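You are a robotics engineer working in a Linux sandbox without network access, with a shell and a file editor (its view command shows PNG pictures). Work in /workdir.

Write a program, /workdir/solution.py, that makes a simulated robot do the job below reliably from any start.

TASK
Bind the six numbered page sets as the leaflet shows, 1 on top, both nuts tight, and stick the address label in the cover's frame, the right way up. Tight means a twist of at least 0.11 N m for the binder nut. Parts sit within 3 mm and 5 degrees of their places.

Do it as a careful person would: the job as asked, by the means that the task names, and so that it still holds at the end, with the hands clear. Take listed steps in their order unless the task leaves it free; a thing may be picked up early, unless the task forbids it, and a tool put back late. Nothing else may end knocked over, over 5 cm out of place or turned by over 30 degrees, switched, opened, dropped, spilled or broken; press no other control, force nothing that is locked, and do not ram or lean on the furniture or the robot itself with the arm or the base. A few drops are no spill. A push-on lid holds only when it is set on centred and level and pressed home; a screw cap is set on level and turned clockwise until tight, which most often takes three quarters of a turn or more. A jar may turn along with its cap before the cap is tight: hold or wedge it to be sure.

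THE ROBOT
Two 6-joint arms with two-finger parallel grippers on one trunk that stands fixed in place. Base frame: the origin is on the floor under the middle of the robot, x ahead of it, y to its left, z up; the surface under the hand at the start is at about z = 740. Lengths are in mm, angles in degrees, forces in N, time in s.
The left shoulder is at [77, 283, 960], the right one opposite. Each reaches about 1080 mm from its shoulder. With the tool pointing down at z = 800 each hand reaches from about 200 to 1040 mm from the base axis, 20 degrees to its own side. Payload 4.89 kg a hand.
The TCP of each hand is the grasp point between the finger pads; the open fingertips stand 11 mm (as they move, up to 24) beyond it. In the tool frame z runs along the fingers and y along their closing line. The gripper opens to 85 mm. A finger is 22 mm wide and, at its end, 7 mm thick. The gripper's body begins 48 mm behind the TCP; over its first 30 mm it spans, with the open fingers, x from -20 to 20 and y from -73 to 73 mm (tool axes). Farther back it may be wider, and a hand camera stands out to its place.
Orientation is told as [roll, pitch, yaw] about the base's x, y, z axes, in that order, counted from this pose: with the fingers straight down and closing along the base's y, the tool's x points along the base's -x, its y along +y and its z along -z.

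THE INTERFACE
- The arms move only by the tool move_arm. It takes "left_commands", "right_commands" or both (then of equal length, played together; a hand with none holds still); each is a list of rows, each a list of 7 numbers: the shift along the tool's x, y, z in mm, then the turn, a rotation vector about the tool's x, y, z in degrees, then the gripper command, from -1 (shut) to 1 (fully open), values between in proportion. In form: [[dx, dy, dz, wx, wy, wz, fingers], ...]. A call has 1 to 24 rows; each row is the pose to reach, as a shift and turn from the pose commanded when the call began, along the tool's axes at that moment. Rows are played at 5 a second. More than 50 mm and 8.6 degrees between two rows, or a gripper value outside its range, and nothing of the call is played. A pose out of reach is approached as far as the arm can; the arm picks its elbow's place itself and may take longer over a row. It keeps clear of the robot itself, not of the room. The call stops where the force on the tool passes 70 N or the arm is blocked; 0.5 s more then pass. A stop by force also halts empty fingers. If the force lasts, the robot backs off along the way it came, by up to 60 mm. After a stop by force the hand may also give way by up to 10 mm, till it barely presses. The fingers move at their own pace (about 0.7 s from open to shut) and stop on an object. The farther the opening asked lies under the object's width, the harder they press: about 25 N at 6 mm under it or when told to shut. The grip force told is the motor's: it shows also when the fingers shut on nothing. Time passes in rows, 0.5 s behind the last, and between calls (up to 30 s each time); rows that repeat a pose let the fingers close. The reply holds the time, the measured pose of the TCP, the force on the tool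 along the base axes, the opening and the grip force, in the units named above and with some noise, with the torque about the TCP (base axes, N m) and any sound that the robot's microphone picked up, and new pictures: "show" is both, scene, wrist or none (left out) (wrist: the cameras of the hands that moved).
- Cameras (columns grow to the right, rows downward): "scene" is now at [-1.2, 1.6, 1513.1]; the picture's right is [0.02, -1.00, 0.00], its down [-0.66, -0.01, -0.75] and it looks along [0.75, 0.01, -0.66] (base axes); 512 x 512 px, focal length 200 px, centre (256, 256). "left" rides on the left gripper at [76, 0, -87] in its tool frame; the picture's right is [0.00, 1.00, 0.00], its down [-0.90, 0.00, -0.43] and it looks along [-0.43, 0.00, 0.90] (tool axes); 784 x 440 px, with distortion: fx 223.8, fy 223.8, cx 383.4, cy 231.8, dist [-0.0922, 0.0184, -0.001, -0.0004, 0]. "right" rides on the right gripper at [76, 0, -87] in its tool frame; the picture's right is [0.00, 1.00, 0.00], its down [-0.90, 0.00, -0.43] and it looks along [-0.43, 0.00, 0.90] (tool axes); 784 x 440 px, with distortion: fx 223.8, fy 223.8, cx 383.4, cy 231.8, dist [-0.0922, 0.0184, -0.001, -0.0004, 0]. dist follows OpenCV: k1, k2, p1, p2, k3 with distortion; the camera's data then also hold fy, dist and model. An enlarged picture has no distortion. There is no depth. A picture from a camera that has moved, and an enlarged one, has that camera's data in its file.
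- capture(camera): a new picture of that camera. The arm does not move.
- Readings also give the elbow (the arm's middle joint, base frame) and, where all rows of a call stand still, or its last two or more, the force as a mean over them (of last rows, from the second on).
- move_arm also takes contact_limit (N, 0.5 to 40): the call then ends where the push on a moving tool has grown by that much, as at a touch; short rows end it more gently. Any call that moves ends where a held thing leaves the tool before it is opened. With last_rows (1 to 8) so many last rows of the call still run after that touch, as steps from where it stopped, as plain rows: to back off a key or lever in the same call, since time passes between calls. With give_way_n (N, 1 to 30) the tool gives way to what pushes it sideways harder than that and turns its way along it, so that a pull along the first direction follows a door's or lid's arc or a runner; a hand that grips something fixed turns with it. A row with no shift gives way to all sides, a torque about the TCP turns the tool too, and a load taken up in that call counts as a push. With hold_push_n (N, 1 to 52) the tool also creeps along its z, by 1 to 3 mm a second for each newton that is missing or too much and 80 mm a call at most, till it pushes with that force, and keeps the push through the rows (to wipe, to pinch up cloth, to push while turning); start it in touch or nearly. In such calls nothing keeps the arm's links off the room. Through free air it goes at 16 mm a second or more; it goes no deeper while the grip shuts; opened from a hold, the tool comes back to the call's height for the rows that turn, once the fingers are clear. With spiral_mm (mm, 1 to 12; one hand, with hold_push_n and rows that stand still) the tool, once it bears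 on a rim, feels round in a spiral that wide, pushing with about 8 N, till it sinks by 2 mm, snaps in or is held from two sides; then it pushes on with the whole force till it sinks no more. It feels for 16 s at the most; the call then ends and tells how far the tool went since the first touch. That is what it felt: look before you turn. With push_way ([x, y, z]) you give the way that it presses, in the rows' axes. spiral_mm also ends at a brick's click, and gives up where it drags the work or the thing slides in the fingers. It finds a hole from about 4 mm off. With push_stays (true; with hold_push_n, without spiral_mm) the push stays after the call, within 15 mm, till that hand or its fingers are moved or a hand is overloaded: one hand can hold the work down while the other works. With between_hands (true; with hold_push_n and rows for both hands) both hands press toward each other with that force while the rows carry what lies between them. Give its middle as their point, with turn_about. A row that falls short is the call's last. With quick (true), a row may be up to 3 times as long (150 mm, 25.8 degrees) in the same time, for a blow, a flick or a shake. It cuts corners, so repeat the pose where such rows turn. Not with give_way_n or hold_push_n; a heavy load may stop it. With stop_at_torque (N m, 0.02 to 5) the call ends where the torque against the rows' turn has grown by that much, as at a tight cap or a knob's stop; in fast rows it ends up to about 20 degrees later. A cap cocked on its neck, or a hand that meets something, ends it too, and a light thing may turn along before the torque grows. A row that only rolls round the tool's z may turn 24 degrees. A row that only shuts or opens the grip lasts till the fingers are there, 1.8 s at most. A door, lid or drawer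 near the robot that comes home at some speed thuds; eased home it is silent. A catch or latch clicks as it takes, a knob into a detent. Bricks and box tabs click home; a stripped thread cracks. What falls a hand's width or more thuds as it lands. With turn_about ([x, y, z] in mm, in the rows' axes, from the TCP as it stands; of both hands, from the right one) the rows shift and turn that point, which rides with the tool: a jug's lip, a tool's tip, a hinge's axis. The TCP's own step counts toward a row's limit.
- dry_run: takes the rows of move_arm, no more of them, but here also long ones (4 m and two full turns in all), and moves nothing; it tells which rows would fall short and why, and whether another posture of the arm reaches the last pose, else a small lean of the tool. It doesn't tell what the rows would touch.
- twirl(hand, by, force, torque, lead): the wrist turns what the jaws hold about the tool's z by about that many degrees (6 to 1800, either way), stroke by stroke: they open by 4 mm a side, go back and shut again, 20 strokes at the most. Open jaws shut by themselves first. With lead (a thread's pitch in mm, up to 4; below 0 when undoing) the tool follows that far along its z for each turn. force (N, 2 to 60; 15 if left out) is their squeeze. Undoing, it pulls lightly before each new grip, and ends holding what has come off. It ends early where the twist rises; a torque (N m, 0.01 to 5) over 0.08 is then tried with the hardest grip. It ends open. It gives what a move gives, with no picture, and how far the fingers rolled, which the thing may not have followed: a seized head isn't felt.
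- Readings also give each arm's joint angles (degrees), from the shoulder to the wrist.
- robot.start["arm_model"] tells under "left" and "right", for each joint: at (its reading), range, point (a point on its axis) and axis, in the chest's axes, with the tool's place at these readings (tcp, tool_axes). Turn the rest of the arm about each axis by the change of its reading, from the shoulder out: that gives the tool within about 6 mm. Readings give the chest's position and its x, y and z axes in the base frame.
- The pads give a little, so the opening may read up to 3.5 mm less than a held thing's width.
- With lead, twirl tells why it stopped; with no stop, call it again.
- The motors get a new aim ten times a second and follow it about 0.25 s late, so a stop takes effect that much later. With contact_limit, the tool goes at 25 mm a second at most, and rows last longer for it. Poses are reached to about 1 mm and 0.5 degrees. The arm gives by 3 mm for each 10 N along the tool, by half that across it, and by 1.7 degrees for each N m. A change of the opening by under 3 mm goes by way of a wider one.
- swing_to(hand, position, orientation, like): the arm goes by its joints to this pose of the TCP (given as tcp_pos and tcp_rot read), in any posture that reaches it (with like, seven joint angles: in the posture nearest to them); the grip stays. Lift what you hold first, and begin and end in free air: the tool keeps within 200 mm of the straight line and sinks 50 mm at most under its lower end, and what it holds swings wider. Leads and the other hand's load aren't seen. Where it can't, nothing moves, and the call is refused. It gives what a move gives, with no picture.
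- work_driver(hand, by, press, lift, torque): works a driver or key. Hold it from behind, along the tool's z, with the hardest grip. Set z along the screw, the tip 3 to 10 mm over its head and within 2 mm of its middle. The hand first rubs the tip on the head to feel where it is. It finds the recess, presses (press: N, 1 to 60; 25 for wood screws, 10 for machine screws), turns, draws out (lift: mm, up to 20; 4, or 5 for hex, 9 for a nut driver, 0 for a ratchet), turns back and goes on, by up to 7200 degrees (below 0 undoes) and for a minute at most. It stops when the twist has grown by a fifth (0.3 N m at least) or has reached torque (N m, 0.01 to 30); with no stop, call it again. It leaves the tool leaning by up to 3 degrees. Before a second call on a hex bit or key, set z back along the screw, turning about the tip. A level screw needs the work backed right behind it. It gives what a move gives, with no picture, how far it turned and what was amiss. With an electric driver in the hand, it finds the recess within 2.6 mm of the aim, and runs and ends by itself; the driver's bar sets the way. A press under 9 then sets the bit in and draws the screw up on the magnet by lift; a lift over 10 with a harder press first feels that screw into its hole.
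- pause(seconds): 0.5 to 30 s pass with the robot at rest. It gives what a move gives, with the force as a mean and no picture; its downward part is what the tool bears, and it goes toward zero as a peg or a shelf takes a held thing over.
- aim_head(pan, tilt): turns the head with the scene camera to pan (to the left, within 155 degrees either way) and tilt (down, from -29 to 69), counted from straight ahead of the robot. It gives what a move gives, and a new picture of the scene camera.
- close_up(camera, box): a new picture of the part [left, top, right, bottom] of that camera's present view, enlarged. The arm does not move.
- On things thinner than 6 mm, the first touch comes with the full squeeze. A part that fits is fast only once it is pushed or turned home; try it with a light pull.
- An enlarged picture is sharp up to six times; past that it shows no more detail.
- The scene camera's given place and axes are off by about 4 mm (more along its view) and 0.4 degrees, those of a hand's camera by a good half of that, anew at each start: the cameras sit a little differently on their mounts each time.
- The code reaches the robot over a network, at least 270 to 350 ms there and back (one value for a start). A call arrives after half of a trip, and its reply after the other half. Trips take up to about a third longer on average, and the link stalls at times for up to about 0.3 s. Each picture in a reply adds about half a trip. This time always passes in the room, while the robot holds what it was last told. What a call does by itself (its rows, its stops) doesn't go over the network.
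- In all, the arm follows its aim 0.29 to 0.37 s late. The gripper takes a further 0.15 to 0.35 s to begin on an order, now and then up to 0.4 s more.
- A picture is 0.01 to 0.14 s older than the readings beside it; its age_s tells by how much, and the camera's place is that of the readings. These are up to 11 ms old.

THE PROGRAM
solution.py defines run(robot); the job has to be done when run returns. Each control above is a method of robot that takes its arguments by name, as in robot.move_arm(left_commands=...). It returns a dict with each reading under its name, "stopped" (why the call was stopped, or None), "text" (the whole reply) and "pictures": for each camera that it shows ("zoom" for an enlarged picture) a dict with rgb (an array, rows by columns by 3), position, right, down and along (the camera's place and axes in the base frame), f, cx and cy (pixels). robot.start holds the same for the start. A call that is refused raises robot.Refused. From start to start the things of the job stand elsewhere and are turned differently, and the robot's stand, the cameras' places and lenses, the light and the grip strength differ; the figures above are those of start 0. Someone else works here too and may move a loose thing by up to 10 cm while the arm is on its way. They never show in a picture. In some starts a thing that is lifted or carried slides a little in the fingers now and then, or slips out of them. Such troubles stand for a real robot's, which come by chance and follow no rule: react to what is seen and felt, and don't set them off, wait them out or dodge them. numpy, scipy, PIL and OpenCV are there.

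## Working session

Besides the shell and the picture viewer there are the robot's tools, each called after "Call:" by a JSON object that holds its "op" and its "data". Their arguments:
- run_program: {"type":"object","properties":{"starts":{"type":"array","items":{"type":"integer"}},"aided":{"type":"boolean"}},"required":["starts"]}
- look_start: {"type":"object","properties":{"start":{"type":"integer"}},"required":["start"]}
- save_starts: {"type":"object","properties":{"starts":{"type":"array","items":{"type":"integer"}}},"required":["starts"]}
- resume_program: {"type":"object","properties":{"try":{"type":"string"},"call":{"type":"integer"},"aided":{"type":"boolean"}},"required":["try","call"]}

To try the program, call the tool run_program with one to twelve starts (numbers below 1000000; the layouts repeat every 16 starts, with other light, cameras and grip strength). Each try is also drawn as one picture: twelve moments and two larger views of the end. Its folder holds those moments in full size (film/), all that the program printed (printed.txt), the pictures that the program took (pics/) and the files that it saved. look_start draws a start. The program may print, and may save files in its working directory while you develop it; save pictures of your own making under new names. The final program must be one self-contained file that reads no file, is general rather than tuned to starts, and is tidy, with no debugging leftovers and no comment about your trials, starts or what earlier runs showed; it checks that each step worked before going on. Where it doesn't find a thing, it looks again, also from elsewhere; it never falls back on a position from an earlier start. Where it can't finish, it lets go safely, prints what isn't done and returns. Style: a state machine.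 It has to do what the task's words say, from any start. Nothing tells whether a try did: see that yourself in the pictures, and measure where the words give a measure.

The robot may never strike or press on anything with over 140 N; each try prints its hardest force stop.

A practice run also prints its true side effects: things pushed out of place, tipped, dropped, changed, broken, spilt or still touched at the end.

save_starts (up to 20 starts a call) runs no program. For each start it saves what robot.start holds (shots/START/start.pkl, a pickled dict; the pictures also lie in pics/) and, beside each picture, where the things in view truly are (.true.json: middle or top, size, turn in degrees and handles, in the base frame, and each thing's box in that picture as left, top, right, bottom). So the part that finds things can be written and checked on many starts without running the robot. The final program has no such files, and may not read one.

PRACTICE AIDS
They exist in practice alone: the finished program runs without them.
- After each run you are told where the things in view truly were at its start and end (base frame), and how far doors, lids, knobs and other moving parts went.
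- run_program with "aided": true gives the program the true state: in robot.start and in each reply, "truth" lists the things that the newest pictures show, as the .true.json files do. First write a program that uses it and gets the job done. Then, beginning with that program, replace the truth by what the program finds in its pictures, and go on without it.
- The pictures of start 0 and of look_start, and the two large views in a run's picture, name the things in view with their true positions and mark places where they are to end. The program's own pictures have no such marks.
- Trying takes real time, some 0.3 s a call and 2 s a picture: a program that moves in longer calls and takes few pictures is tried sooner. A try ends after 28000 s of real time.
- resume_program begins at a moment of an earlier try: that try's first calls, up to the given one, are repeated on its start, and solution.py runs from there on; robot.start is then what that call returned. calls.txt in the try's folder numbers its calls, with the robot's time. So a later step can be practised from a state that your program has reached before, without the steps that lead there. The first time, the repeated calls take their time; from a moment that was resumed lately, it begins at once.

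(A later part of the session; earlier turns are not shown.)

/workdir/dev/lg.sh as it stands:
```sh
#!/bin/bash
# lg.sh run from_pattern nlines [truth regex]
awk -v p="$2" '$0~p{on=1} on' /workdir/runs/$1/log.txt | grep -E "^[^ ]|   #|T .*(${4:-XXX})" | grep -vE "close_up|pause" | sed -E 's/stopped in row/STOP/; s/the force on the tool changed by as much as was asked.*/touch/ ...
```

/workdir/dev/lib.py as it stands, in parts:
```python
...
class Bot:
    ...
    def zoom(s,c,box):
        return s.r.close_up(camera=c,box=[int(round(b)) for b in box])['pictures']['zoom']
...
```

Call:
{"op": "run_program", "data": {"starts": [55,12,60], "aided": true}}

```text
start 55: the program ran to its end; ended at 101 s after 50 calls; force stops 0; side effects: none; picture: runs/040_start55/film.png
truly, at the start (base frame, mm): red page set middle [755.0, 340.0, 839.0], turned -90.0 degrees; orange page set middle [857.0, 340.0, 851.0], turned -90.0 degrees; yellow page set middle [687.0, 340.0, 831.0], turned -90.0 degrees; green page set middle [823.0, 340.0, 847.0], turned -90.0 degrees; blue page set middle [721.0, 340.0, 835.0], turned -90.0 degrees; purple page set middle [789.0, 340.0, 843.0], turned -90.0 degrees; front cover middle [891.0, 340.0, 846.0], turned -90.0 degrees; address label middle [771.0, -290.0, 815.0], turned -98.0 degrees; clamp bar middle [705.0, 33.0, 744.0], turned 58.0 degrees; binder nut middle [778.0, -123.0, 746.0], turned 94.0 degrees; binder nut middle [726.0, -78.0, 746.0], turned -35.0 degrees; post binder middle [810.0, 50.0, 818.0], turned -90.0 degrees; label feeder middle [820.0, -297.0, 777.0], turned -98.0 degrees
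truly, at the end (base frame, mm): red page set middle [755.0, 340.0, 839.0], turned -90.0 degrees; orange page set middle [857.0, 340.0, 851.0], turned -90.0 degrees; yellow page set middle [687.0, 340.0, 831.0], turned -90.0 degrees; green page set middle [823.0, 340.0, 847.0], turned -90.0 degrees; blue page set middle [721.0, 340.0, 835.0], turned -90.0 degrees; purple page set middle [789.0, 340.0, 843.0], turned -90.0 degrees; front cover middle [891.0, 340.0, 846.0], turned -90.0 degrees; address label middle [771.0, -290.0, 815.0], turned -98.0 degrees; clamp bar middle [705.0, 33.0, 744.0], turned 58.0 degrees; binder nut middle [778.0, -124.0, 746.0], turned 113.0 degrees; binder nut middle [726.0, -78.0, 746.0], turned -35.0 degrees; post binder middle [810.0, 50.0, 818.0], turned -90.0 degrees; label feeder middle [820.0, -297.0, 777.0], turned -98.0 degrees; leaflet middle [1032.0, -91.0, 873.0], turned -96.0 degrees
Not done: page set 6, page set 5, page set 4, page set 3, page set 2, page set 1, front cover, clamp bar, nut, nut, label

start 12: the program ran to its end; ended at 172 s after 85 calls; force stops 0; side effects: none; picture: runs/040_start12/film.png
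truly, at the start (base frame, mm): red page set middle [755.0, 340.0, 839.0], turned -90.0 degrees; orange page set middle [857.0, 340.0, 851.0], turned -90.0 degrees; yellow page set middle [687.0, 340.0, 831.0], turned -90.0 degrees; green page set middle [823.0, 340.0, 847.0], turned -90.0 degrees; blue page set middle [721.0, 340.0, 835.0], turned -90.0 degrees; purple page set middle [789.0, 340.0, 843.0], turned -90.0 degrees; front cover middle [891.0, 340.0, 846.0], turned -90.0 degrees; address label middle [876.0, -253.0, 815.0], turned -89.0 degrees; clamp bar middle [752.0, -115.0, 744.0], turned 1.0 degrees; binder nut middle [832.0, -223.0, 746.0], turned 29.0 degrees; binder nut middle [715.0, -287.0, 746.0], turned 124.0 degrees; post binder middle [810.0, 50.0, 818.0], turned -90.0 degrees
truly, at the end (base frame, mm): red page set middle [755.0, 340.0, 839.0], turned -90.0 degrees; orange page set middle [857.0, 340.0, 851.0], turned -90.0 degrees; yellow page set middle [687.0, 340.0, 831.0], turned -90.0 degrees; green page set middle [823.0, 340.0, 847.0], turned -90.0 degrees; blue page set middle [721.0, 340.0, 835.0], turned -90.0 degrees; purple page set middle [789.0, 340.0, 843.0], turned -90.0 degrees; front cover middle [891.0, 340.0, 846.0], turned -90.0 degrees; address label middle [876.0, -253.0, 815.0], turned -89.0 degrees; clamp bar middle [752.0, -115.0, 744.0], turned 1.0 degrees; binder nut middle [832.0, -223.0, 746.0], turned 29.0 degrees; binder nut middle [711.0, -286.0, 746.0], turned 79.0 degrees; label feeder middle [925.0, -252.0, 777.0], turned -89.0 degrees; post binder middle [810.0, 50.0, 818.0], turned -90.0 degrees
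pick_sheet: the nut has been moved
Not done: page set 6, page set 5, page set 4, page set 3, page set 2, page set 1, front cover, clamp bar, nut, nut, label

start 60: the program crashed; ended at 157 s after 79 calls; force stops 0; side effects: none; picture: runs/040_start60/film.png
truly, at the start (base frame, mm): red page set middle [755.0, 340.0, 839.0], turned -90.0 degrees; orange page set middle [857.0, 340.0, 851.0], turned -90.0 degrees; yellow page set middle [687.0, 340.0, 831.0], turned -90.0 degrees; green page set middle [823.0, 340.0, 847.0], turned -90.0 degrees; blue page set middle [721.0, 340.0, 835.0], turned -90.0 degrees; purple page set middle [789.0, 340.0, 843.0], turned -90.0 degrees; front cover middle [891.0, 340.0, 846.0], turned -90.0 degrees; address label middle [876.0, -253.0, 815.0], turned -89.0 degrees; clamp bar middle [752.0, -115.0, 744.0], turned 1.0 degrees; binder nut middle [832.0, -223.0, 746.0], turned 29.0 degrees; binder nut middle [715.0, -287.0, 746.0], turned 124.0 degrees
truly, at the end (base frame, mm): red page set middle [755.0, 340.0, 839.0], turned -90.0 degrees; orange page set middle [857.0, 340.0, 851.0], turned -90.0 degrees; yellow page set middle [687.0, 340.0, 831.0], turned -90.0 degrees; green page set middle [823.0, 340.0, 847.0], turned -90.0 degrees; blue page set middle [721.0, 340.0, 835.0], turned -90.0 degrees; purple page set middle [789.0, 340.0, 843.0], turned -90.0 degrees; front cover middle [891.0, 340.0, 846.0], turned -90.0 degrees; address label middle [878.0, -253.0, 815.0], turned -89.0 degrees; clamp bar middle [752.0, -115.0, 744.0], turned 1.0 degrees; binder nut middle [832.0, -223.0, 746.0], turned 29.0 degrees; binder nut middle [712.0, -287.0, 746.0], turned 79.0 degrees
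Traceback (most recent call last):
  File "solution.py", line 1533, in run
    job.run()
    ~~~~~~~^^
  File "solution.py", line 786, in run
    state = state()
  File "solution.py", line 1569, in pick_sheet
    self.pick_part(BINDER_NUT)
    ~~~~~~~~~~~~~~^^^^^^^^^^^^
  File "solution.py", line 1179, in pick_part
    grasp = self.plan_pick(kind, part)
  File "solution.py", line 1106, in plan_pick
    for hand, grip, lying_at, headings in self.pinches(kind, part):
                                          ~~~~~~~~~~~~^^^^^^^^^^^^
  File "solution.py", line 1099, in pinches
    yield (hand, pinch(tilt, spin), level(*part.p, outward(hand, part.p) + aside),
                                           ^^^^^^
AttributeError: 'NoneType' object has no attribute 'p'
```

```bash
cd /workdir; for n in 55 12 60; do echo "-- $n"; awk '/== pick_sheet/{on=1} on' runs/040_start$n/log.txt | grep -E "   #|SETB" | cut -c1-260; done; ls runs/040_start12/pics | tail -5
```

```text
-- 55
-- 12
-- 60
098_zoom.png
099_zoom.json
099_zoom.png
104_zoom.json
104_zoom.png
```

```bash
cd /workdir; for n in 55 12 60; do echo "-- $n"; grep -E "   #|SETB" runs/040_start$n/log.txt | grep -v tips | cut -c1-330; done
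```

```text
-- 55
   # candidate 0.7 [798.09  48.88 802.  ] -1.0
   # hole 0.926
   # nut 1.95 [ 778.02 -122.6   751.  ] [ 777.92 -122.63  753.  ] 0.0
   # shut 22.2 24.1
   # twirl 60 0.0 36.0 [778.7, -122.5, 765.9] ['chest axes: [[1.0, 0.0, 0.0], [0.0, 1.0, 0.0], [0.0, 0.0, 1.0]]', 'head pan, tilt: [0.1, 42.1]', 'fingers rolled: -30.0', 'strokes: 1'] None
   # after 0.1 36.0
   # after move 21.9 23.1
   # twirl 30 0.0 35.6 [777.7, -122.5, 766.0] ['chest axes: [[1.0, 0.0, 0.0], [0.0, 1.0, 0.0], [0.0, 0.0, 1.0]]', 'head pan, tilt: [0.1, 42.1]', 'fingers rolled: -30.0', 'strokes: 1'] None
   # after 0.0 35.6
   # after move 21.3 22.1
-- 12
   # candidate 0.723 [804.8  55.4 802. ] 1.0
   # hole 0.911
   # nut 1.926 [ 715.92 -287.24  751.  ] [ 715.76 -287.02  753.  ] 0.0
   # shut 42.2 22.2
   # twirl 60 0.1 34.1 [715.9, -286.7, 765.6] ['chest axes: [[1.0, 0.0, 0.0], [0.0, 1.0, 0.0], [0.0, 0.0, 1.0]]', 'head pan, tilt: [-0.1, 41.9]', 'fingers rolled: -30.0', 'strokes: 1'] None
   # after 0.0 34.1
   # after move 41.9 23.0
   # twirl 30 0.0 35.0 [716.1, -286.6, 765.6] ['chest axes: [[1.0, 0.0, 0.0], [0.0, 1.0, 0.0], [0.0, 0.0, 1.0]]', 'head pan, tilt: [-0.1, 41.9]', 'fingers rolled: -30.0', 'strokes: 1'] None
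   # after 0.2 35.0
   # after move 41.7 24.1
   # truth [716.0, -288.0, 746.0] 141.0 0
   # truth [712.0, -285.0, 751.0] 101.0 90
   # truth [711.0, -286.0, 746.0] 79.0 180
   # hole 0.458
   # nut 1.943 [ 709.38 -286.15  751.  ] [ 710.47 -285.9   753.  ] 0.0
   # candidate 0.76 [ 879.43 -253.12  816.  ] 0.0
   # hole 0.282
   # nut 1.915 [ 708.74 -286.22  751.  ] None None
-- 60
   # candidate 0.706 [800.35  42.25 802.  ] 0.0
   # hole 0.905
   # nut 1.973 [ 715.76 -286.51  751.  ] [ 715.63 -286.6   753.  ] 0.0
   # shut 41.5 22.3
   # twirl 60 0.1 34.1 [715.4, -287.5, 765.1] ['chest axes: [[1.0, 0.0, 0.0], [0.0, 1.0, 0.0], [0.0, 0.0, 1.0]]', 'head pan, tilt: [-0.1, 42.0]', 'fingers rolled: -30.0', 'strokes: 1'] None
   # after 0.2 34.1
   # after move 41.5 22.6
   # twirl 30 0.1 33.9 [715.8, -286.0, 765.8] ['chest axes: [[1.0, 0.0, 0.0], [0.0, 1.0, 0.0], [0.0, 0.0, 1.0]]', 'head pan, tilt: [-0.1, 42.0]', 'fingers rolled: -30.0', 'strokes: 1'] None
   # after 0.1 33.9
   # after move 42.0 22.8
   # truth [717.0, -286.0, 746.0] 125.0 0
   # truth [714.0, -287.0, 751.0] 102.0 90
   # truth [712.0, -287.0, 746.0] 79.0 180
   # hole 0.217
   # nut 1.985 [ 710.14 -288.1   751.  ] None None
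   # candidate 0.851 [ 876.52 -251.    816.  ] 0.0
```

```bash
cd /workdir; ls runs/040_start12/pics | grep png | tr '\n' ' '; python3 - <<'EOF'
import cv2,glob,numpy as np
fs=sorted(glob.glob('/workdir/runs/040_start12/pics/*zoom.png'))
ims=[cv2.imread(f) for f in fs]
sel=[(f,i) for f,i in zip(fs,ims) if i.shape[1]>i.shape[0]][-4:]
print([f[-12:] for f,_ in sel],[i.shape for _,i in sel])
def crop(i):
    h,w=i.shape[:2]; return cv2.resize(i[:,w//2-h//2:w//2+h//2],(400,400))
cv2.imwrite('/tmp/n.png',np.hstack([crop(i) for _,i in sel[1:]]))
EOF
```

```text
000_left.png 000_right.png 000_scene.png 003_scene.png 004_zoom.png 005_zoom.png 006_zoom.png 007_zoom.png 008_zoom.png 009_zoom.png 013_zoom.png 017_zoom.png 021_zoom.png 025_zoom.png 030_zoom.png 034_zoom.png 038_zoom.png 042_zoom.png 064_right.png 078_right.png 091_right.png 093_zoom.png 096_zoom.png 097_zoom.png 098_zoom.png 099_zoom.png 104_zoom.png ['038_zoom.png', '042_zoom.png', '093_zoom.png', '104_zoom.png'] [(443, 784, 3), (443, 784, 3), (443, 784, 3), (443, 784, 3)]
```

View /tmp/n.png

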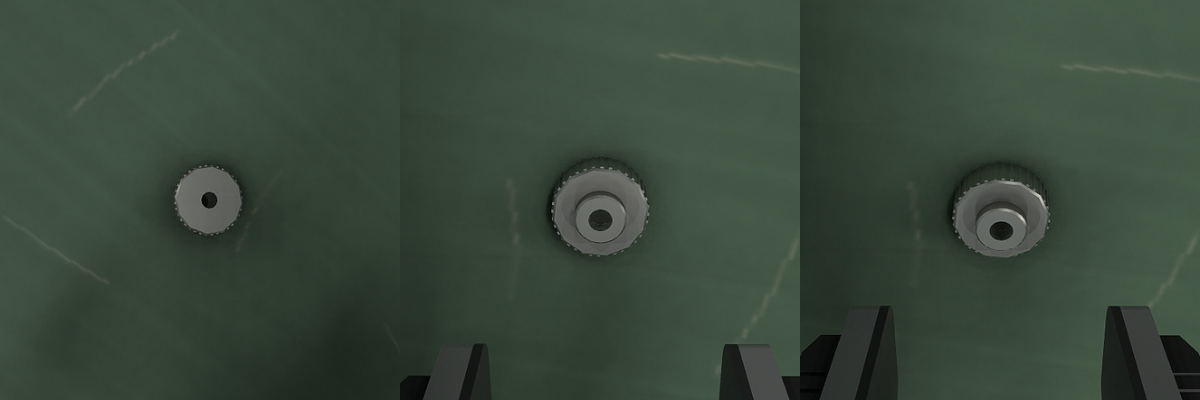

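```bash
cd /workdir; W=160 dev/lg.sh 039_start65 '== check_sheet' 60 'blue' | sed -n 3,52p; ls runs/039_start65/pics | grep png | tail -8 | tr '\n' ' '
```

```text
   # tips 1.79 1.685
   # posts [-1.39 -0.77  0.  ] 79.441
== pick_sheet after call 50
51 96.9 l 11 [737.7 385.5 997.8] [-17.8 0.4 89.8] F [0.3 0.3 0.3] T [0.03 0.01 -0.02] w 17.9 
52 98.3 l 2 [774.2 387.4 943.4] [-5.9 -0.1 90.3] F [-0.8 0.0 -0.3] T [0.01 -0.02 -0.02] w 17.9 
53 100.9 l 3 [769.5 391.6 906.9] [-0.1 0.0 89.9] F [0.2 -0.6 -0.5] T [-0.03 -0.02 -0.02] w 17.9 
54 102.7 l 2 [769.4 391.7 906.9] [0.0 0.0 89.9] F [-1.1 -0.1 0.1] T [-0.03 0.0 0.01] w 2.4 
      T blue page set (769.0 390.0 835.0) -90.0 90 [752.0 918.0]
55 108.0 l 21 [748.6 108.2 884.1] [-76.9 -0.4 89.4] F [0.5 -0.9 -0.5] T [0.03 0.04 -0.01] w 2.4 
      T blue page set (831.0 106.0 860.0) -90.0 18 [832.0 888.0]
== thread_sheet after call 55
      T blue page set (831.0 107.0 860.0) -90.0 18 [832.0 888.0]
   # tips 2.585 2.618
   # posts [ 0.26 -0.09  0.  ] 79.855
!! SETBACK thread_sheet the sheet's holes are not in sight
== recover after call 57
      T blue page set (830.0 107.0 860.0) -90.0 18 [831.0 888.0]
59 114.0 l 5 [750.5 103.6 909.3] [-76.9 -0.4 89.4] F [-0.7 -0.5 -1.1] T [-0.01 0.04 -0.02] w 2.4 
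      T blue page set (832.0 102.0 884.0) -90.0 18 [856.0 913.0]
== thread_sheet after call 59
60 115.8 l 4 [751.9 101.2 880.2] [-77.4 0.1 90.0] F [-0.1 0.5 -0.7] T [0.02 0.04 0.01] w 2.4 
      T blue page set (834.0 100.0 856.0) -89.0 18 [828.0 883.0]
      T blue page set (834.0 100.0 855.0) -89.0 18 [828.0 883.0]
   # tips 2.532 2.566
   # posts [-0.04  0.05  0.  ] 79.805
   # holes [ 14.46   3.97 -11.82] -9.245
63 119.3 l 2 [757.7 72.8 885.7] [-77.3 -1.9 98.6] F [-2.3 0.1 -0.8] T [0.02 0.08 0.02] w 2.4 
      T blue page set (838.0 85.0 858.0) -81.0 21 [824.0 893.0]
64 120.7 l 3 [758.7 72.3 885.2] [-77.2 -1.9 98.5] F [-0.7 -0.3 -0.1] T [-0.05 0.05 -0.06] w 2.4 STOP 3 (left hand): touch
      T blue page set (839.0 84.0 857.0) -81.0 22 [822.0 892.0]
!! SETBACK thread_sheet the part in hand met something
== recover after call 64
66 124.5 l 5 [759.0 73.3 908.6] [-77.2 -2.0 98.6] F [-0.9 -1.2 -0.5] T [0.0 0.04 -0.01] w 2.4 
      T blue page set (839.0 85.0 880.0) -81.0 22 [845.0 916.0]
== thread_sheet after call 66
67 126.3 l 4 [739.6 75.0 891.0] [-77.3 -1.9 98.5] F [0.0 0.0 -0.6] T [0.0 0.07 -0.03] w 2.4 
      T blue page set (819.0 87.0 863.0) -81.0 22 [827.0 898.0]
      T blue page set (819.0 87.0 862.0) -81.0 22 [827.0 898.0]
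   # tips 2.399 2.448
   # posts [2.33 0.57 0.  ] 79.842
   # holes [-1.    1.93 -0.51] -3.046
70 129.6 l 1 [760.7 64.0 885.5] [-77.1 -2.8 102.1] F [-2.1 0.5 -0.1] T [0.0 0.09 0.03] w 3.0 
      T blue page set (838.0 80.0 855.0) -77.0 24 [814.0 895.0]
71 131.1 l 3 [765.7 62.9 885.5] [-77.2 -2.6 102.0] F [-0.1 0.8 0.4] T [-0.06 -0.01 -0.01] w 3.0 STOP 3 (left hand): touch
      T blue page set (841.0 79.0 850.0) -78.0 28 [805.0 896.0]
!! SETBACK thread_sheet the part in hand met something
== recover after call 71
      T blue page set (841.0 79.0 851.0) -78.0 28 [805.0 896.0]
73 134.9 l 5 [766.4 61.9 909.8] [-77.1 -2.8 102.0] F [0.8 0.0 -1.3] T [0.0 0.09 0.02] w 3.0 
      T blue page set (842.0 78.0 874.0) -78.0 29 [828.0 920.0]
034_zoom.png 038_zoom.png 047_zoom.png 062_zoom.png 072_zoom.png 078_zoom.png 086_zoom.png 095_zoom.png 
```

```bash
cd /workdir; n=$(grep -n SETBACK runs/039_start73/log.txt | head -1 | cut -d: -f1); sed -n $((n-22)),$((n+22))p runs/039_start73/log.txt | grep -E "^[^ ]|   #|T .*(page|cover)" | grep -vE "pause" | sed -E 's/, / /g' | cut -c1-140; grep -h "# holes" runs/03[79]*/log.txt | tr -d '[]' | awk '{d=sqrt($3*$3+$4*$4); if (d>4 || $6>2.5 || $6<-2.5 || $5>3 || $5<-3) print}' | head -30;  grep -h "# holes" runs/03[79]*/log.txt | wc -l
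```

```text
   # tips 3.35 2.872
26 49.8 r 22 [863.1 -26.7 899.6] [15.1 0.0 -62.7] F [-0.1 0.0 0.0] T [-0.03 -0.01 -0.03] w 85.3 
28 51.1 close_up right [863.0 -26.5 899.7] [15.1 0.0 -62.8]
   # tips 2.675 3.245
29 54.3 r 8 [818.5 -23.8 956.7] [16.2 25.7 -118.6] F [-2.0 0.0 -0.1] T [-0.05 -0.01 0.01] w 85.3 
31 55.6 close_up right [818.6 -23.8 956.9] [16.2 25.7 -118.5]
   # tips 3.599 3.326
== pick_sheet after call 31
32 60.1 l 12 [757.9 289.5 1006.0] [-17.9 -0.1 89.9] F [-0.3 -0.1 0.0] T [0.03 0.03 -0.01] w 17.8 
33 61.5 l 2 [790.2 289.6 952.7] [-5.9 0.0 89.9] F [0.5 -1.6 -0.1] T [0.01 -0.01 -0.01] w 18.3 
34 64.0 l 3 [789.0 291.5 914.8] [0.1 0.0 89.9] F [0.0 0.4 -0.4] T [-0.04 0.02 0.01] w 17.7 
35 65.8 l 2 [788.9 291.5 914.7] [0.3 0.0 89.9] F [-0.4 0.6 0.7] T [-0.02 0.06 0.02] w 2.4 
      T purple page set (788.0 290.0 843.0) -90.0 91 [760.0 926.0]
36 71.2 l 22 [704.0 3.4 884.1] [-76.7 0.1 89.9] F [-0.5 -0.2 -0.9] T [-0.01 0.06 0.0] w 2.4 
      T purple page set (781.0 2.0 865.0) -90.0 14 [843.0 887.0]
== thread_sheet after call 36
38 72.5 close_up right [818.7 -23.7 956.8] [16.2 25.6 -119.0]
   # tips 3.296 3.126
   # posts [-0.08 -0.14  0.  ] 80.14
!! SETBACK thread_sheet the sheet's holes are not in sight
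== recover after call 38
40 77.0 l 5 [703.3 2.4 909.3] [-76.6 0.0 89.9] F [0.4 0.2 -0.2] T [0.0 0.06 -0.01] w 2.4 
      T purple page set (780.0 1.0 890.0) -90.0 14 [868.0 911.0]
== thread_sheet after call 40
41 78.8 l 4 [702.0 -0.5 881.0] [-76.6 0.0 89.9] F [-0.1 0.0 -0.4] T [-0.02 0.04 0.0] w 2.4 
      T purple page set (779.0 -1.0 862.0) -90.0 14 [840.0 883.0]
43 80.1 close_up right [818.7 -23.8 956.8] [16.2 25.6 -119.0]
   # tips 3.337 3.097
   # posts [-0.01 -0.04  0.  ] 80.062
   # holes [ 6.6   0.6  -7.21] 0.503
44 82.0 l 1 [713.9 0.7 882.1] [-76.6 0.0 89.9] F [-0.2 0.3 -1.2] T [0.0 0.0 -0.01] w 2.4 
      T purple page set (791.0 0.0 863.0) -90.0 14 [841.0 884.0]
45 83.5 l 3 [725.9 1.1 878.2] [-76.6 0.1 89.9] F [0.7 -0.1 -1.4] T [0.03 0.05 -0.02] w 2.4 
      T purple page set (803.0 0.0 859.0) -90.0 14 [837.0 881.0]
46 84.7 l 1 [725.9 0.2 878.8] [-76.6 0.1 89.9] F [0.2 -0.2 -0.7] T [-0.01 0.01 0.03] w 2.4 
      T purple page set (803.0 -1.0 860.0) -90.0 14 [838.0 881.0]
   # settled [ 0.39  0.28 -0.03]
47 87.1 l 7 [726.2 0.5 863.7] [-76.6 0.1 89.9] F [0.7 -0.6 -0.9] T [0.03 0.04 -0.03] w 2.4 
      T purple page set (803.0 -1.0 845.0) -90.0 14 [823.0 866.0]
48 89.3 l 6 [726.2 1.3 842.3] [-76.7 0.1 89.9] F [-0.6 -0.4 -1.1] T [0.0 -0.04 0.04] w 2.4 
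   # holes -0.07  1.05 -3.26 0.052
   # holes -0.23  1.02 -3.48 -0.089
   # holes  5.2   1.16 -4.87 0.347
   # holes 12.13 -4.65 -6.61 -2.439
   # holes  0.61  0.32 -4.6  -0.069
   # holes -0.24  0.27 -3.62 -0.212
   # holes -0.22 -0.06 -3.3  0.243
   # holes -0.62  0.22 -3.44 0.273
   # holes -0.7   0.68 -3.38 0.019
   # holes -0.29  0.1  -3.18 -0.05
   # holes -0.59 -0.26 -4.21 0.088
   # holes -0.13 -0.62 -3.24 0.111
   # holes -0.1  -0.1  -3.29 0.047
   # holes  5.84  0.1  -4.07 -0.005
   # holes  3.05  0.48 -3.94 0.207
   # holes  0.69  0.33 -3.49 -0.05
   # holes  5.36  1.45 -3.83 -0.119
   # holes  5.91  1.57 -4.67 -0.004
   # holes -0.57  1.24 -3.55 -0.172
   # holes -1.    0.1  -3.81 -0.153
   # holes -0.12  0.96 -3.76 -0.037
   # holes -0.45  1.02 -3.03 -0.104
   # holes -0.54  0.21 -3.77 0.014
   # holes -0.04  1.1  -3.31 -0.031
   # holes  0.04  0.3  -3.3  -0.177
   # holes -0.31  0.66 -4.2  -0.141
   # holes -0.37  0.88 -3.43 -0.165
   # holes  3.85 -0.2  -5.64 -0.351
   # holes  0.07  0.73 -4.1  -0.188
   # holes -0.41  0.21 -5.13 -0.303
169
```

```bash
cd /workdir; ls runs/039_start73/pics | grep png | sed -n 18,24p | tr '\n' ' '; python3 - <<'EOF'
import cv2,glob,numpy as np
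a=[cv2.imread('/workdir/runs/039_start65/pics/%03d_zoom.png'%k) for k in (47,72,78)]
fs=sorted(glob.glob('/workdir/runs/039_start73/pics/*zoom.png'))
b=[cv2.imread(f) for f in fs[14:16]]; print(fs[14:16])
ims=[cv2.resize(i,(600,339)) for i in a+b[:1]]
cv2.imwrite('/tmp/n.png',np.vstack([np.hstack(ims[:2]),np.hstack(ims[2:])]))
EOF
cat dev/off.py
```

```text
047_zoom.png 053_zoom.png 066_zoom.png 076_zoom.png 088_zoom.png 097_zoom.png 108_zoom.png ['/workdir/runs/039_start73/pics/053_zoom.png', '/workdir/runs/039_start73/pics/066_zoom.png']
import sys,glob,json
exec(''.join(open('/workdir/src/'+f).read() for f in('a_base.py','b_vision.py','c_rig.py','d_job.py')))
from truth import L
from PIL import Image
np.set_printoptions(precision=2,suppress=True,linewidth=200)
def NOTE(*a): print('  #',*a)
def load(f,mount=None,cam=None):
    c=json.load(open(f.replace('.png','.json'))); c['rgb']=np.array(Image.open(f).convert('RGB'))
    cam=cam or 'scene'
    u=table_colour(log_colours({'rgb':np.array(Image.open(f.rsplit('/',1)[0]+f'/000_{cam}.png').convert('RGB'))}))
    return Picture(c,Pose(vec(*c['position']),np.column_stack([c['right'],c['down'],c['along']]))@(mount or level()),u)
def zooms(run):
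    """[(state, camera, file)]"""
    fs=sorted(glob.glob(f'/workdir/runs/{run}/pics/*zoom.png')); out=[]; st=None
    for l in open(f'/workdir/runs/{run}/log.txt'):
        if l.startswith('=='): st=l.split()[1]
        elif 'close_up' in l and len(out)<len(fs): out.append((st,l.split()[3],fs[len(out)]))
    return out
array=np.array; float32=np.float32
def states(run):
    return [(int(l.split(' ',1)[0]),*eval(l.split(' ',1)[1])) for l in open(f'/workdir/runs/{run}/states.txt')]
def lay(run): return L[int(run.split('start')[1])%16]
```

View /tmp/n.png

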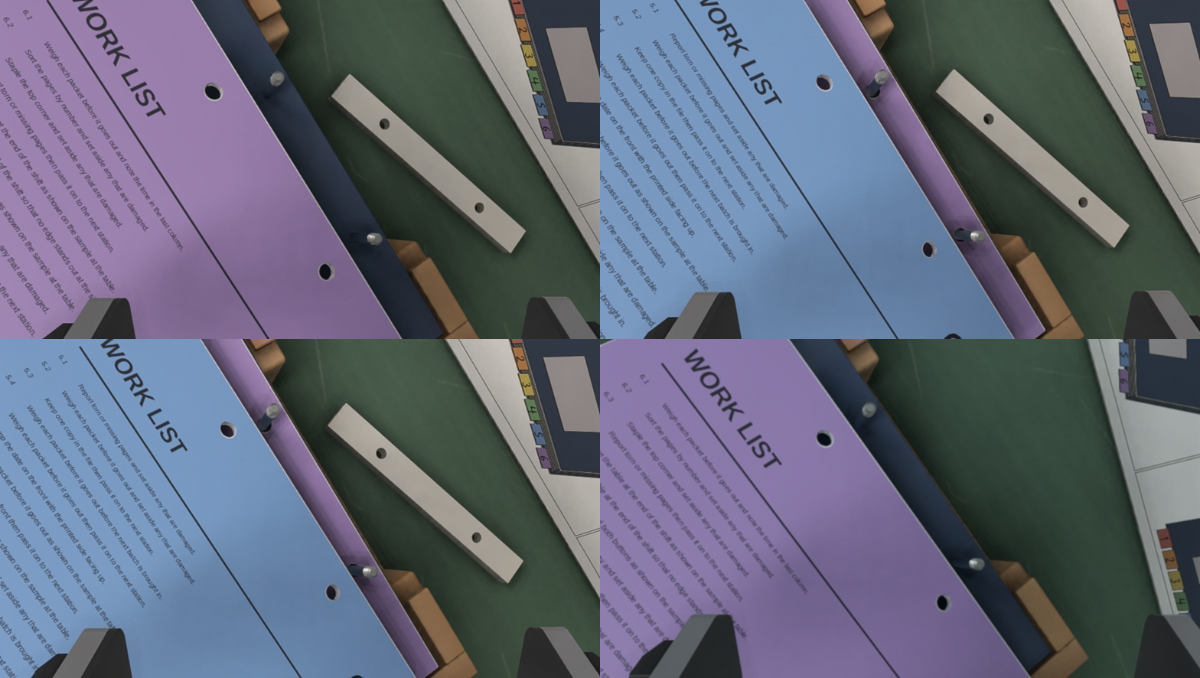

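```bash
cd /workdir; W=150 dev/lg.sh 039_start60 '== lay_label' 44 'address'; for n in 49 50 52 56 58 62 63 73 77; do echo "$n $(grep -E '# print' runs/039_start$n/log.txt | tail -1) $(grep -E '# end' runs/039_start$n/log.txt | head -1)"; done
```

```text
== lay_label after call 682
683 1293.5 l 22 [759.9 63.7 926.3] [8.8 15.5 -175.8] F [0.8 -0.8 0.3] T [-0.02 0.04 0.05] w 85.4 
   # frame 0.943 [-0.65  3.    0.  ] -1.5
686 1298.5 r 10 [745.8 8.0 874.3] [-72.0 -0.2 88.7] F [-0.7 -0.5 -0.2] T [0.03 -0.02 -0.01] w 0.2 
      T address label (783.0 52.0 854.0) -86.0 27 [834.0 874.0]
687 1300.9 r 7 [752.2 6.5 839.1] [-72.0 -0.2 88.7] F [-0.2 0.5 0.1] T [0.02 -0.03 0.0] w 0.2 
      T address label (793.0 51.0 828.0) -90.0 13 [819.0 837.0]
   # print 1.219 [2.15 0.21 1.5 ] 0.5
690 1305.5 r 2 [746.7 8.2 836.8] [-72.0 0.2 87.8] F [-0.2 0.9 -0.7] T [0.03 0.0 0.04] w 0.2 
      T address label (789.0 52.0 827.0) -91.0 11 [819.0 835.0]
   # print 1.219 [-2.06  1.04  1.5 ] 0.0
693 1310.1 r 1 [747.8 8.3 837.0] [-72.0 0.2 87.8] F [1.3 -0.2 -0.2] T [0.02 0.03 0.03] w 0.2 
      T address label (790.0 52.0 827.0) -91.0 11 [819.0 835.0]
   # print 1.211 [-1.3   1.22  1.5 ] -0.5
696 1316.6 l 10 [792.6 71.2 859.1] [11.7 0.2 -116.9] F [-0.1 -1.5 0.7] T [-0.02 0.01 0.01] w 0.0 
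697 1319.0 l 8 [793.5 70.1 845.4] [11.7 0.2 -116.9] F [0.4 1.0 1.7] T [-0.01 0.03 -0.01] w 0.0 STOP 8 (left hand): touch
      T address label (790.0 52.0 827.0) -91.0 13 [819.0 834.0]
698 1321.2 l 6 [793.6 70.0 844.9] [12.1 0.0 -117.0] F [-2.3 2.2 8.6] T [-0.09 0.1 -0.05] w 0.0 
      T address label (790.0 51.0 826.0) -92.0 12 [819.0 834.0]
699 1323.2 r 2 [748.0 8.1 837.4] [-72.0 0.3 87.7] F [1.4 0.1 3.8] T [-0.04 -0.01 0.0] w 3.3 
      T address label (790.0 51.0 828.0) -91.0 7 [819.0 837.0]
700 1326.1 r 10 [735.6 -17.3 837.1] [-72.0 0.2 87.8] F [-0.4 1.6 2.9] T [0.05 -0.05 0.03] w 4.9 
      T address label (789.0 48.0 820.0) -92.0 0 [819.0 822.0]
701 1328.1 r 5 [640.9 -113.1 927.3] [-71.9 0.3 87.9] F [-0.1 -0.5 -0.2] T [0.04 0.0 0.01] w 4.9 
== press_label after call 701
702 1329.9 l 4 [770.9 70.5 843.3] [12.4 0.3 -116.9] F [2.9 1.3 8.4] T [-0.03 -0.05 -0.02] w 0.0 
      T address label (789.0 48.0 819.0) -92.0 0 [819.0 820.0]
703 1333.2 l 12 [819.7 68.7 843.5] [11.8 0.0 -116.6] F [-2.7 -0.3 5.9] T [-0.03 0.05 -0.02] w 0.0 
      T address label (789.0 48.0 819.0) -93.0 0 [819.0 820.0]
704 1335.4 l 6 [769.3 51.4 843.5] [12.0 0.0 -117.0] F [1.4 -0.5 3.2] T [-0.01 -0.02 0.01] w 0.0 
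705 1338.8 l 12 [819.1 50.9 843.5] [11.8 -0.1 -117.0] F [-2.7 1.0 4.7] T [0.01 0.04 -0.03] w 0.0 
      T address label (790.0 48.0 819.0) -92.0 0 [819.0 820.0]
706 1341.0 l 6 [768.6 30.8 843.5] [12.3 0.1 -116.8] F [0.0 0.1 2.1] T [0.0 0.0 0.0] w 0.0 
707 1344.3 l 12 [818.5 29.2 843.3] [12.1 0.0 -116.9] F [-3.6 0.0 5.7] T [-0.01 0.08 0.02] w 0.0 
      T address label (791.0 48.0 819.0) -92.0 0 [819.0 820.0]
708 1346.5 l 6 [767.7 11.3 843.6] [12.3 0.1 -116.8] F [0.3 -0.6 1.2] T [-0.03 0.03 0.02] w 0.0 
709 1349.9 l 12 [818.3 10.7 842.9] [12.2 0.1 -116.9] F [-3.8 -0.4 5.4] T [-0.01 0.07 -0.01] w 0.0 
710 1352.7 l 9 [769.9 89.3 843.6] [11.8 -0.1 -116.8] F [-0.8 0.3 1.5] T [-0.03 0.01 0.04] w 0.0 
      T address label (792.0 48.0 819.0) -92.0 0 [819.0 820.0]
711 1356.0 l 12 [820.3 87.9 843.1] [11.6 -0.2 -116.9] F [-4.3 -0.6 6.8] T [0.0 0.06 0.01] w 0.0 
712 1357.6 l 3 [792.1 85.4 910.1] [12.1 0.1 -116.3] F [-0.5 -0.4 0.3] T [0.0 0.0 -0.02] w 0.0 
== inspect after call 712
713 1360.2 l 8 [760.2 64.2 929.1] [9.4 15.6 -175.8] F [0.9 0.1 -1.4] T [0.04 0.01 0.01] w 85.3 
   # frame 0.921 [2.82 2.93 0.  ] -1.5
49    # print 1.23 [-0.85  1.31  1.5 ] 0.5    # end 1.209 [-0.43  0.43  0.3 ] 0.5
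50    # print 1.221 [-0.88  0.9   1.5 ] 0.5    # end 1.19 [-0.3   0.04  0.3 ] 0.0
52    # print 1.236 [-0.21  1.08  1.5 ] 0.0    # end 1.188 [ 0.59 -0.25  0.3 ] 0.0
56    # print 1.186 [-1.18  0.52  1.5 ] 0.0    # end 1.142 [-0.8  -0.54  0.3 ] 0.0
58    # print 1.194 [0.28 0.95 1.5 ] 0.5    # end 1.135 [ 1.42 -0.92  0.3 ] -0.5
62    # print 1.168 [-0.77  1.68  1.5 ] -0.5    # end 1.105 [0.18 0.44 0.3 ] -1.0
63    # print 1.27 [-0.04  0.88  1.5 ] -1.0    # end 1.225 [ 0.81 -0.73  0.3 ] -1.0
73    # print 1.228 [-0.36  0.62  1.5 ] 0.0    # end 1.179 [ 0.85 -0.84  0.3 ] -2.0
77    # print 1.102 [0.03 0.75 1.5 ] 0.5    # end 1.071 [ 0.35 -0.54  0.3 ] -1.0
```

```bash
cd /workdir; cat > dev/lablog.py <<'EOF'
import sys,re,glob
for run in sorted(glob.glob('/workdir/runs/'+sys.argv[1])):
    on=False; lab=cov=None; out=[]; ff=None
    def flush(tag):
        if lab and cov: out.append('%s(%+d,%+d,%+d)'%(tag,lab[0]-cov[0]+16,lab[1]-cov[1],lab[2]-cov[2]))
    tag=None
    for l in open(run+'/log.txt'):
        if l.startswith('== lay_label'): on=True
        m=re.match(r'\s+T (address label|front cover) \(([-\d.]+), ([-\d.]+), ([-\d.]+)\) ([-\d.]+)',l)
        if m:
            v=(float(m[2]),float(m[3]),float(m[5]))
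            if m[1][0]=='a': lab=v
            else: cov=v
        m=re.match(r'(\d+) \S+ ([lr]) (\d+) ',l)
        if on and m:
            if tag: flush(tag)
            tag=m[2]+m[3]
        if on and '# end' in l: out.append(l.strip()[2:]); break
    print(run[-11:],' '.join(out[-17:-11]+out[-11:-1:2]+out[-1:]))
EOF
python3 dev/lablog.py '039*'; python3 dev/lablog.py '037*'
```

```text
039_start49 l8(+2,+2,+1) l6(+2,+1,+1) r2(+2,+1,+1) r10(+2,+1,+1) r5(+2,+1,+1) l4(+2,+0,+1) l12(+6,+0,+1) l12(+0,+1,+1) l12(+0,+1,+1) l12(+0,+1,+1) l12(+0,+1,+1) end 1.209 [-0.43  0.43  0.3 ] 0.5
039_start50 l8(+0,+1,+1) l6(+1,+0,+1) r2(+1,+1,+0) r10(+1,+0,+0) r5(+1,+0,+0) l4(+1,+0,+0) l12(+0,+0,+0) l12(+0,+0,+0) l12(+2,+0,+1) l12(+2,+0,+1) l12(+2,+0,+1) end 1.19 [-0.3   0.04  0.3 ] 0.0
039_start52 l8(+1,+1,+1) l6(+2,+0,+0) r2(+2,+0,+0) r10(+1,+0,+0) r5(+1,+0,+0) l4(+1,+0,+0) l12(+1,+0,+0) l12(+2,+0,+0) l12(+2,-1,+0) l12(+0,+0,-1) l12(+1,+0,-1) end 1.188 [ 0.59 -0.25  0.3 ] 0.0
039_start55 
039_start56 l8(+0,+1,+0) l6(+0,+1,+0) r2(+0,+1,+0) r10(-1,+0,+0) r5(+0,+0,+0) l4(+0,+0,+0) l12(-1,-1,+1) l12(-1,+0,+0) l12(-1,+0,+0) l12(-1,+0,+0) l12(-1,+0,+0) end 1.142 [-0.8  -0.54  0.3 ] 0.0
039_start58 l8(+0,+1,+0) l6(+1,+0,-1) r2(+1,+0,-1) r10(+1,+0,-1) r5(+1,+0,-1) l4(+1,-1,-1) l12(+1,-1,-1) l12(+1,-1,+0) l12(+2,-1,+0) l12(+2,-1,+0) l12(+2,-1,+0) end 1.135 [ 1.42 -0.92  0.3 ] -0.5
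039_start60 l8(-1,+3,+0) l6(-1,+2,-1) r2(-1,+2,+0) r10(-2,-1,-1) r5(-2,-1,-1) l4(-2,-1,-1) l12(-2,-1,-2) l12(-1,-1,-1) l12(+0,-1,-1) l12(+0,-1,-1) l12(+1,-1,-1) end 1.183 [-1.69 -2.53  0.3 ] -1.0
039_start62 l8(+1,+1,+2) l6(+2,+0,+1) r2(+2,+1,+1) r10(+1,-1,+0) r5(+1,-1,+0) l4(+1,-1,+1) l12(+1,-1,+0) l12(+2,-1,+1) l12(+2,-1,+1) l12(+3,-1,+1) l12(+3,-1,+1) end 1.105 [0.18 0.44 0.3 ] -1.0
039_start63 l8(+1,+0,-1) l6(+1,-1,-1) r2(+1,+0,-1) r10(+1,-1,-2) r5(+1,-1,-2) l4(+1,-1,-1) l12(+1,-2,-1) l12(+1,-2,-1) l12(+1,-2,-1) l12(+2,-2,-1) l12(+2,-2,-1) end 1.225 [ 0.81 -0.73  0.3 ] -1.0
039_start65 
039_start73 l8(+1,+1,+0) l6(+1,+0,+0) r2(+2,+0,-1) r10(+0,-2,-1) r5(+0,-2,-1) l4(+0,-2,-1) l12(+0,-2,-1) l12(+1,-2,-1) l12(+1,-2,-1) l12(+2,-2,-1) l12(+2,-2,-1) end 1.179 [ 0.85 -0.84  0.3 ] -2.0
039_start77 l8(-2,+1,+0) l6(-1,+0,-1) r2(-1,+0,-1) r10(-2,-1,-1) r5(-1,-1,-1) l4(-2,-1,-1) l12(-1,+0,-1) l12(+0,-1,-1) l12(+1,+0,-1) l12(+0,+0,-1) l12(+0,+0,+0) end 1.071 [ 0.35 -0.54  0.3 ] -1.0
037_start12 l8(+0,+1,+0) l6(+0,+1,+0) r2(+0,+1,+0) r9(-2,-1,-6) r5(-2,-1,-6) l4(-2,-1,-6) l12(-2,-1,-6) l12(-2,-1,-5) l12(-2,-1,-6) l12(-2,-1,-6) l12(-2,-1,-6) end 1.161 [-1.77 -1.23  0.3 ] -6.0
037_start16 l8(+1,+1,+0) l6(+2,+1,+0) r2(+2,+1,-1) r9(+0,+0,-2) r5(+0,+0,-2) l4(+0,+0,-2) l12(+1,+0,-2) l12(+1,+0,-2) l12(+0,+0,-2) l12(+0,+0,-2) l12(+0,+0,-2) end 1.207 [ 0.49 -0.21  0.3 ] -2.0
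037_start18 l8(+1,+1,+1) l6(+1,+1,+1) r2(+1,+1,+1) r9(+0,+0,+1) r5(+0,+0,+1) l4(+0,+0,+1) l12(+1,+0,+1) l12(+1,+0,+1) l12(+0,+1,+0) l12(+0,+1,+0) l12(+0,+1,+0) end 1.187 [ 0.05 -0.04  0.3 ] -0.5
037_start20 l8(+1,+2,+1) l6(+1,+2,+0) r2(+1,+2,+0) r9(+1,+1,+0) r6(+1,+1,+0) l4(+1,+1,+0) l12(+1,+1,+0) l12(+1,+1,+0) l12(+1,+1,+1) l12(+1,+1,+1) l12(+1,+1,+1) end 1.284 [0.92 0.05 0.3 ] 0.5
037_start25 
/037_start3 l8(+1,+1,+0) l6(+1,+1,+0) r2(+1,+1,+0) r9(+1,+0,+0) r5(+0,+0,+0) l4(+0,+0,+0) l12(+0,+0,-1) l12(+0,+1,-1) l12(+1,+1,+0) l12(+0,+1,+0) l12(+0,+1,+0) end 1.193 [0.13 0.42 0.3 ] -0.5
037_start38 l8(+1,+1,+1) l6(+1,+0,+0) r2(+1,+0,+0) r9(+0,+0,+0) r5(+0,-1,+0) l4(+0,-1,+0) l12(+1,-1,+0) l12(+1,-1,+0) l12(+1,-1,+0) l12(+1,-1,+0) l12(+2,-1,+0) end 1.19 [-0.02 -0.35  0.3 ] -1.0
037_start40 l8(+0,+1,-1) l6(+0,+1,-1) r2(+1,+1,-1) r9(+0,+0,-1) r5(+0,+0,-1) l4(+0,+0,-1) l12(+1,+0,-1) l12(+1,+0,-1) l12(+2,+0,-1) l12(+0,+1,-1) l12(+0,+1,-1) end 1.226 [0.02 0.37 0.3 ] -1.5
037_start43 l8(+1,+2,+1) l6(+1,+1,+1) r2(+1,+2,+1) r9(+0,+1,+1) r6(+1,+1,+1) l4(+0,+1,+1) l12(+0,+1,+1) l12(+1,+0,+0) l12(+1,+0,+0) l12(+0,+0,+0) l12(+1,+1,+0) end 1.208 [0.57 0.58 0.3 ] 0.5
037_start45 l8(+0,+1,-1) l6(+0,+1,-1) r2(+0,+1,-1) r9(+0,+1,-1) r6(+0,+1,-1) l4(+0,+1,-1) l12(+0,+1,-1) l12(+0,+2,-1) l12(+0,+2,-1) l12(+0,+2,-1) l12(+0,+2,-1) end 1.14 [-0.16  1.06  0.3 ] -0.5
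037_start47 l8(+2,+0,+0) l6(+2,+0,+0) r2(+2,+0,+0) r9(+1,-1,-2) r6(+1,-1,-2) l4(+1,-1,-2) l12(+0,-1,-1) l12(+0,-1,-1) l12(+0,-2,-1) l12(+0,-1,-2) l12(+0,-1,-2) end 1.189 [ 0.25 -0.86  0.3 ] -2.0
/037_start5 l8(+0,+1,+1) l6(+0,+1,+1) r2(+0,+1,+0) r9(+0,+0,+0) r6(+0,+0,+0) l4(+0,+0,+1) l12(-1,+0,+1) l12(+0,+0,+0) l12(+0,+0,+0) l12(-1,+0,+0) l12(+0,+0,+0) end 1.15 [-0.31 -0.36  0.3 ] 0.0
```

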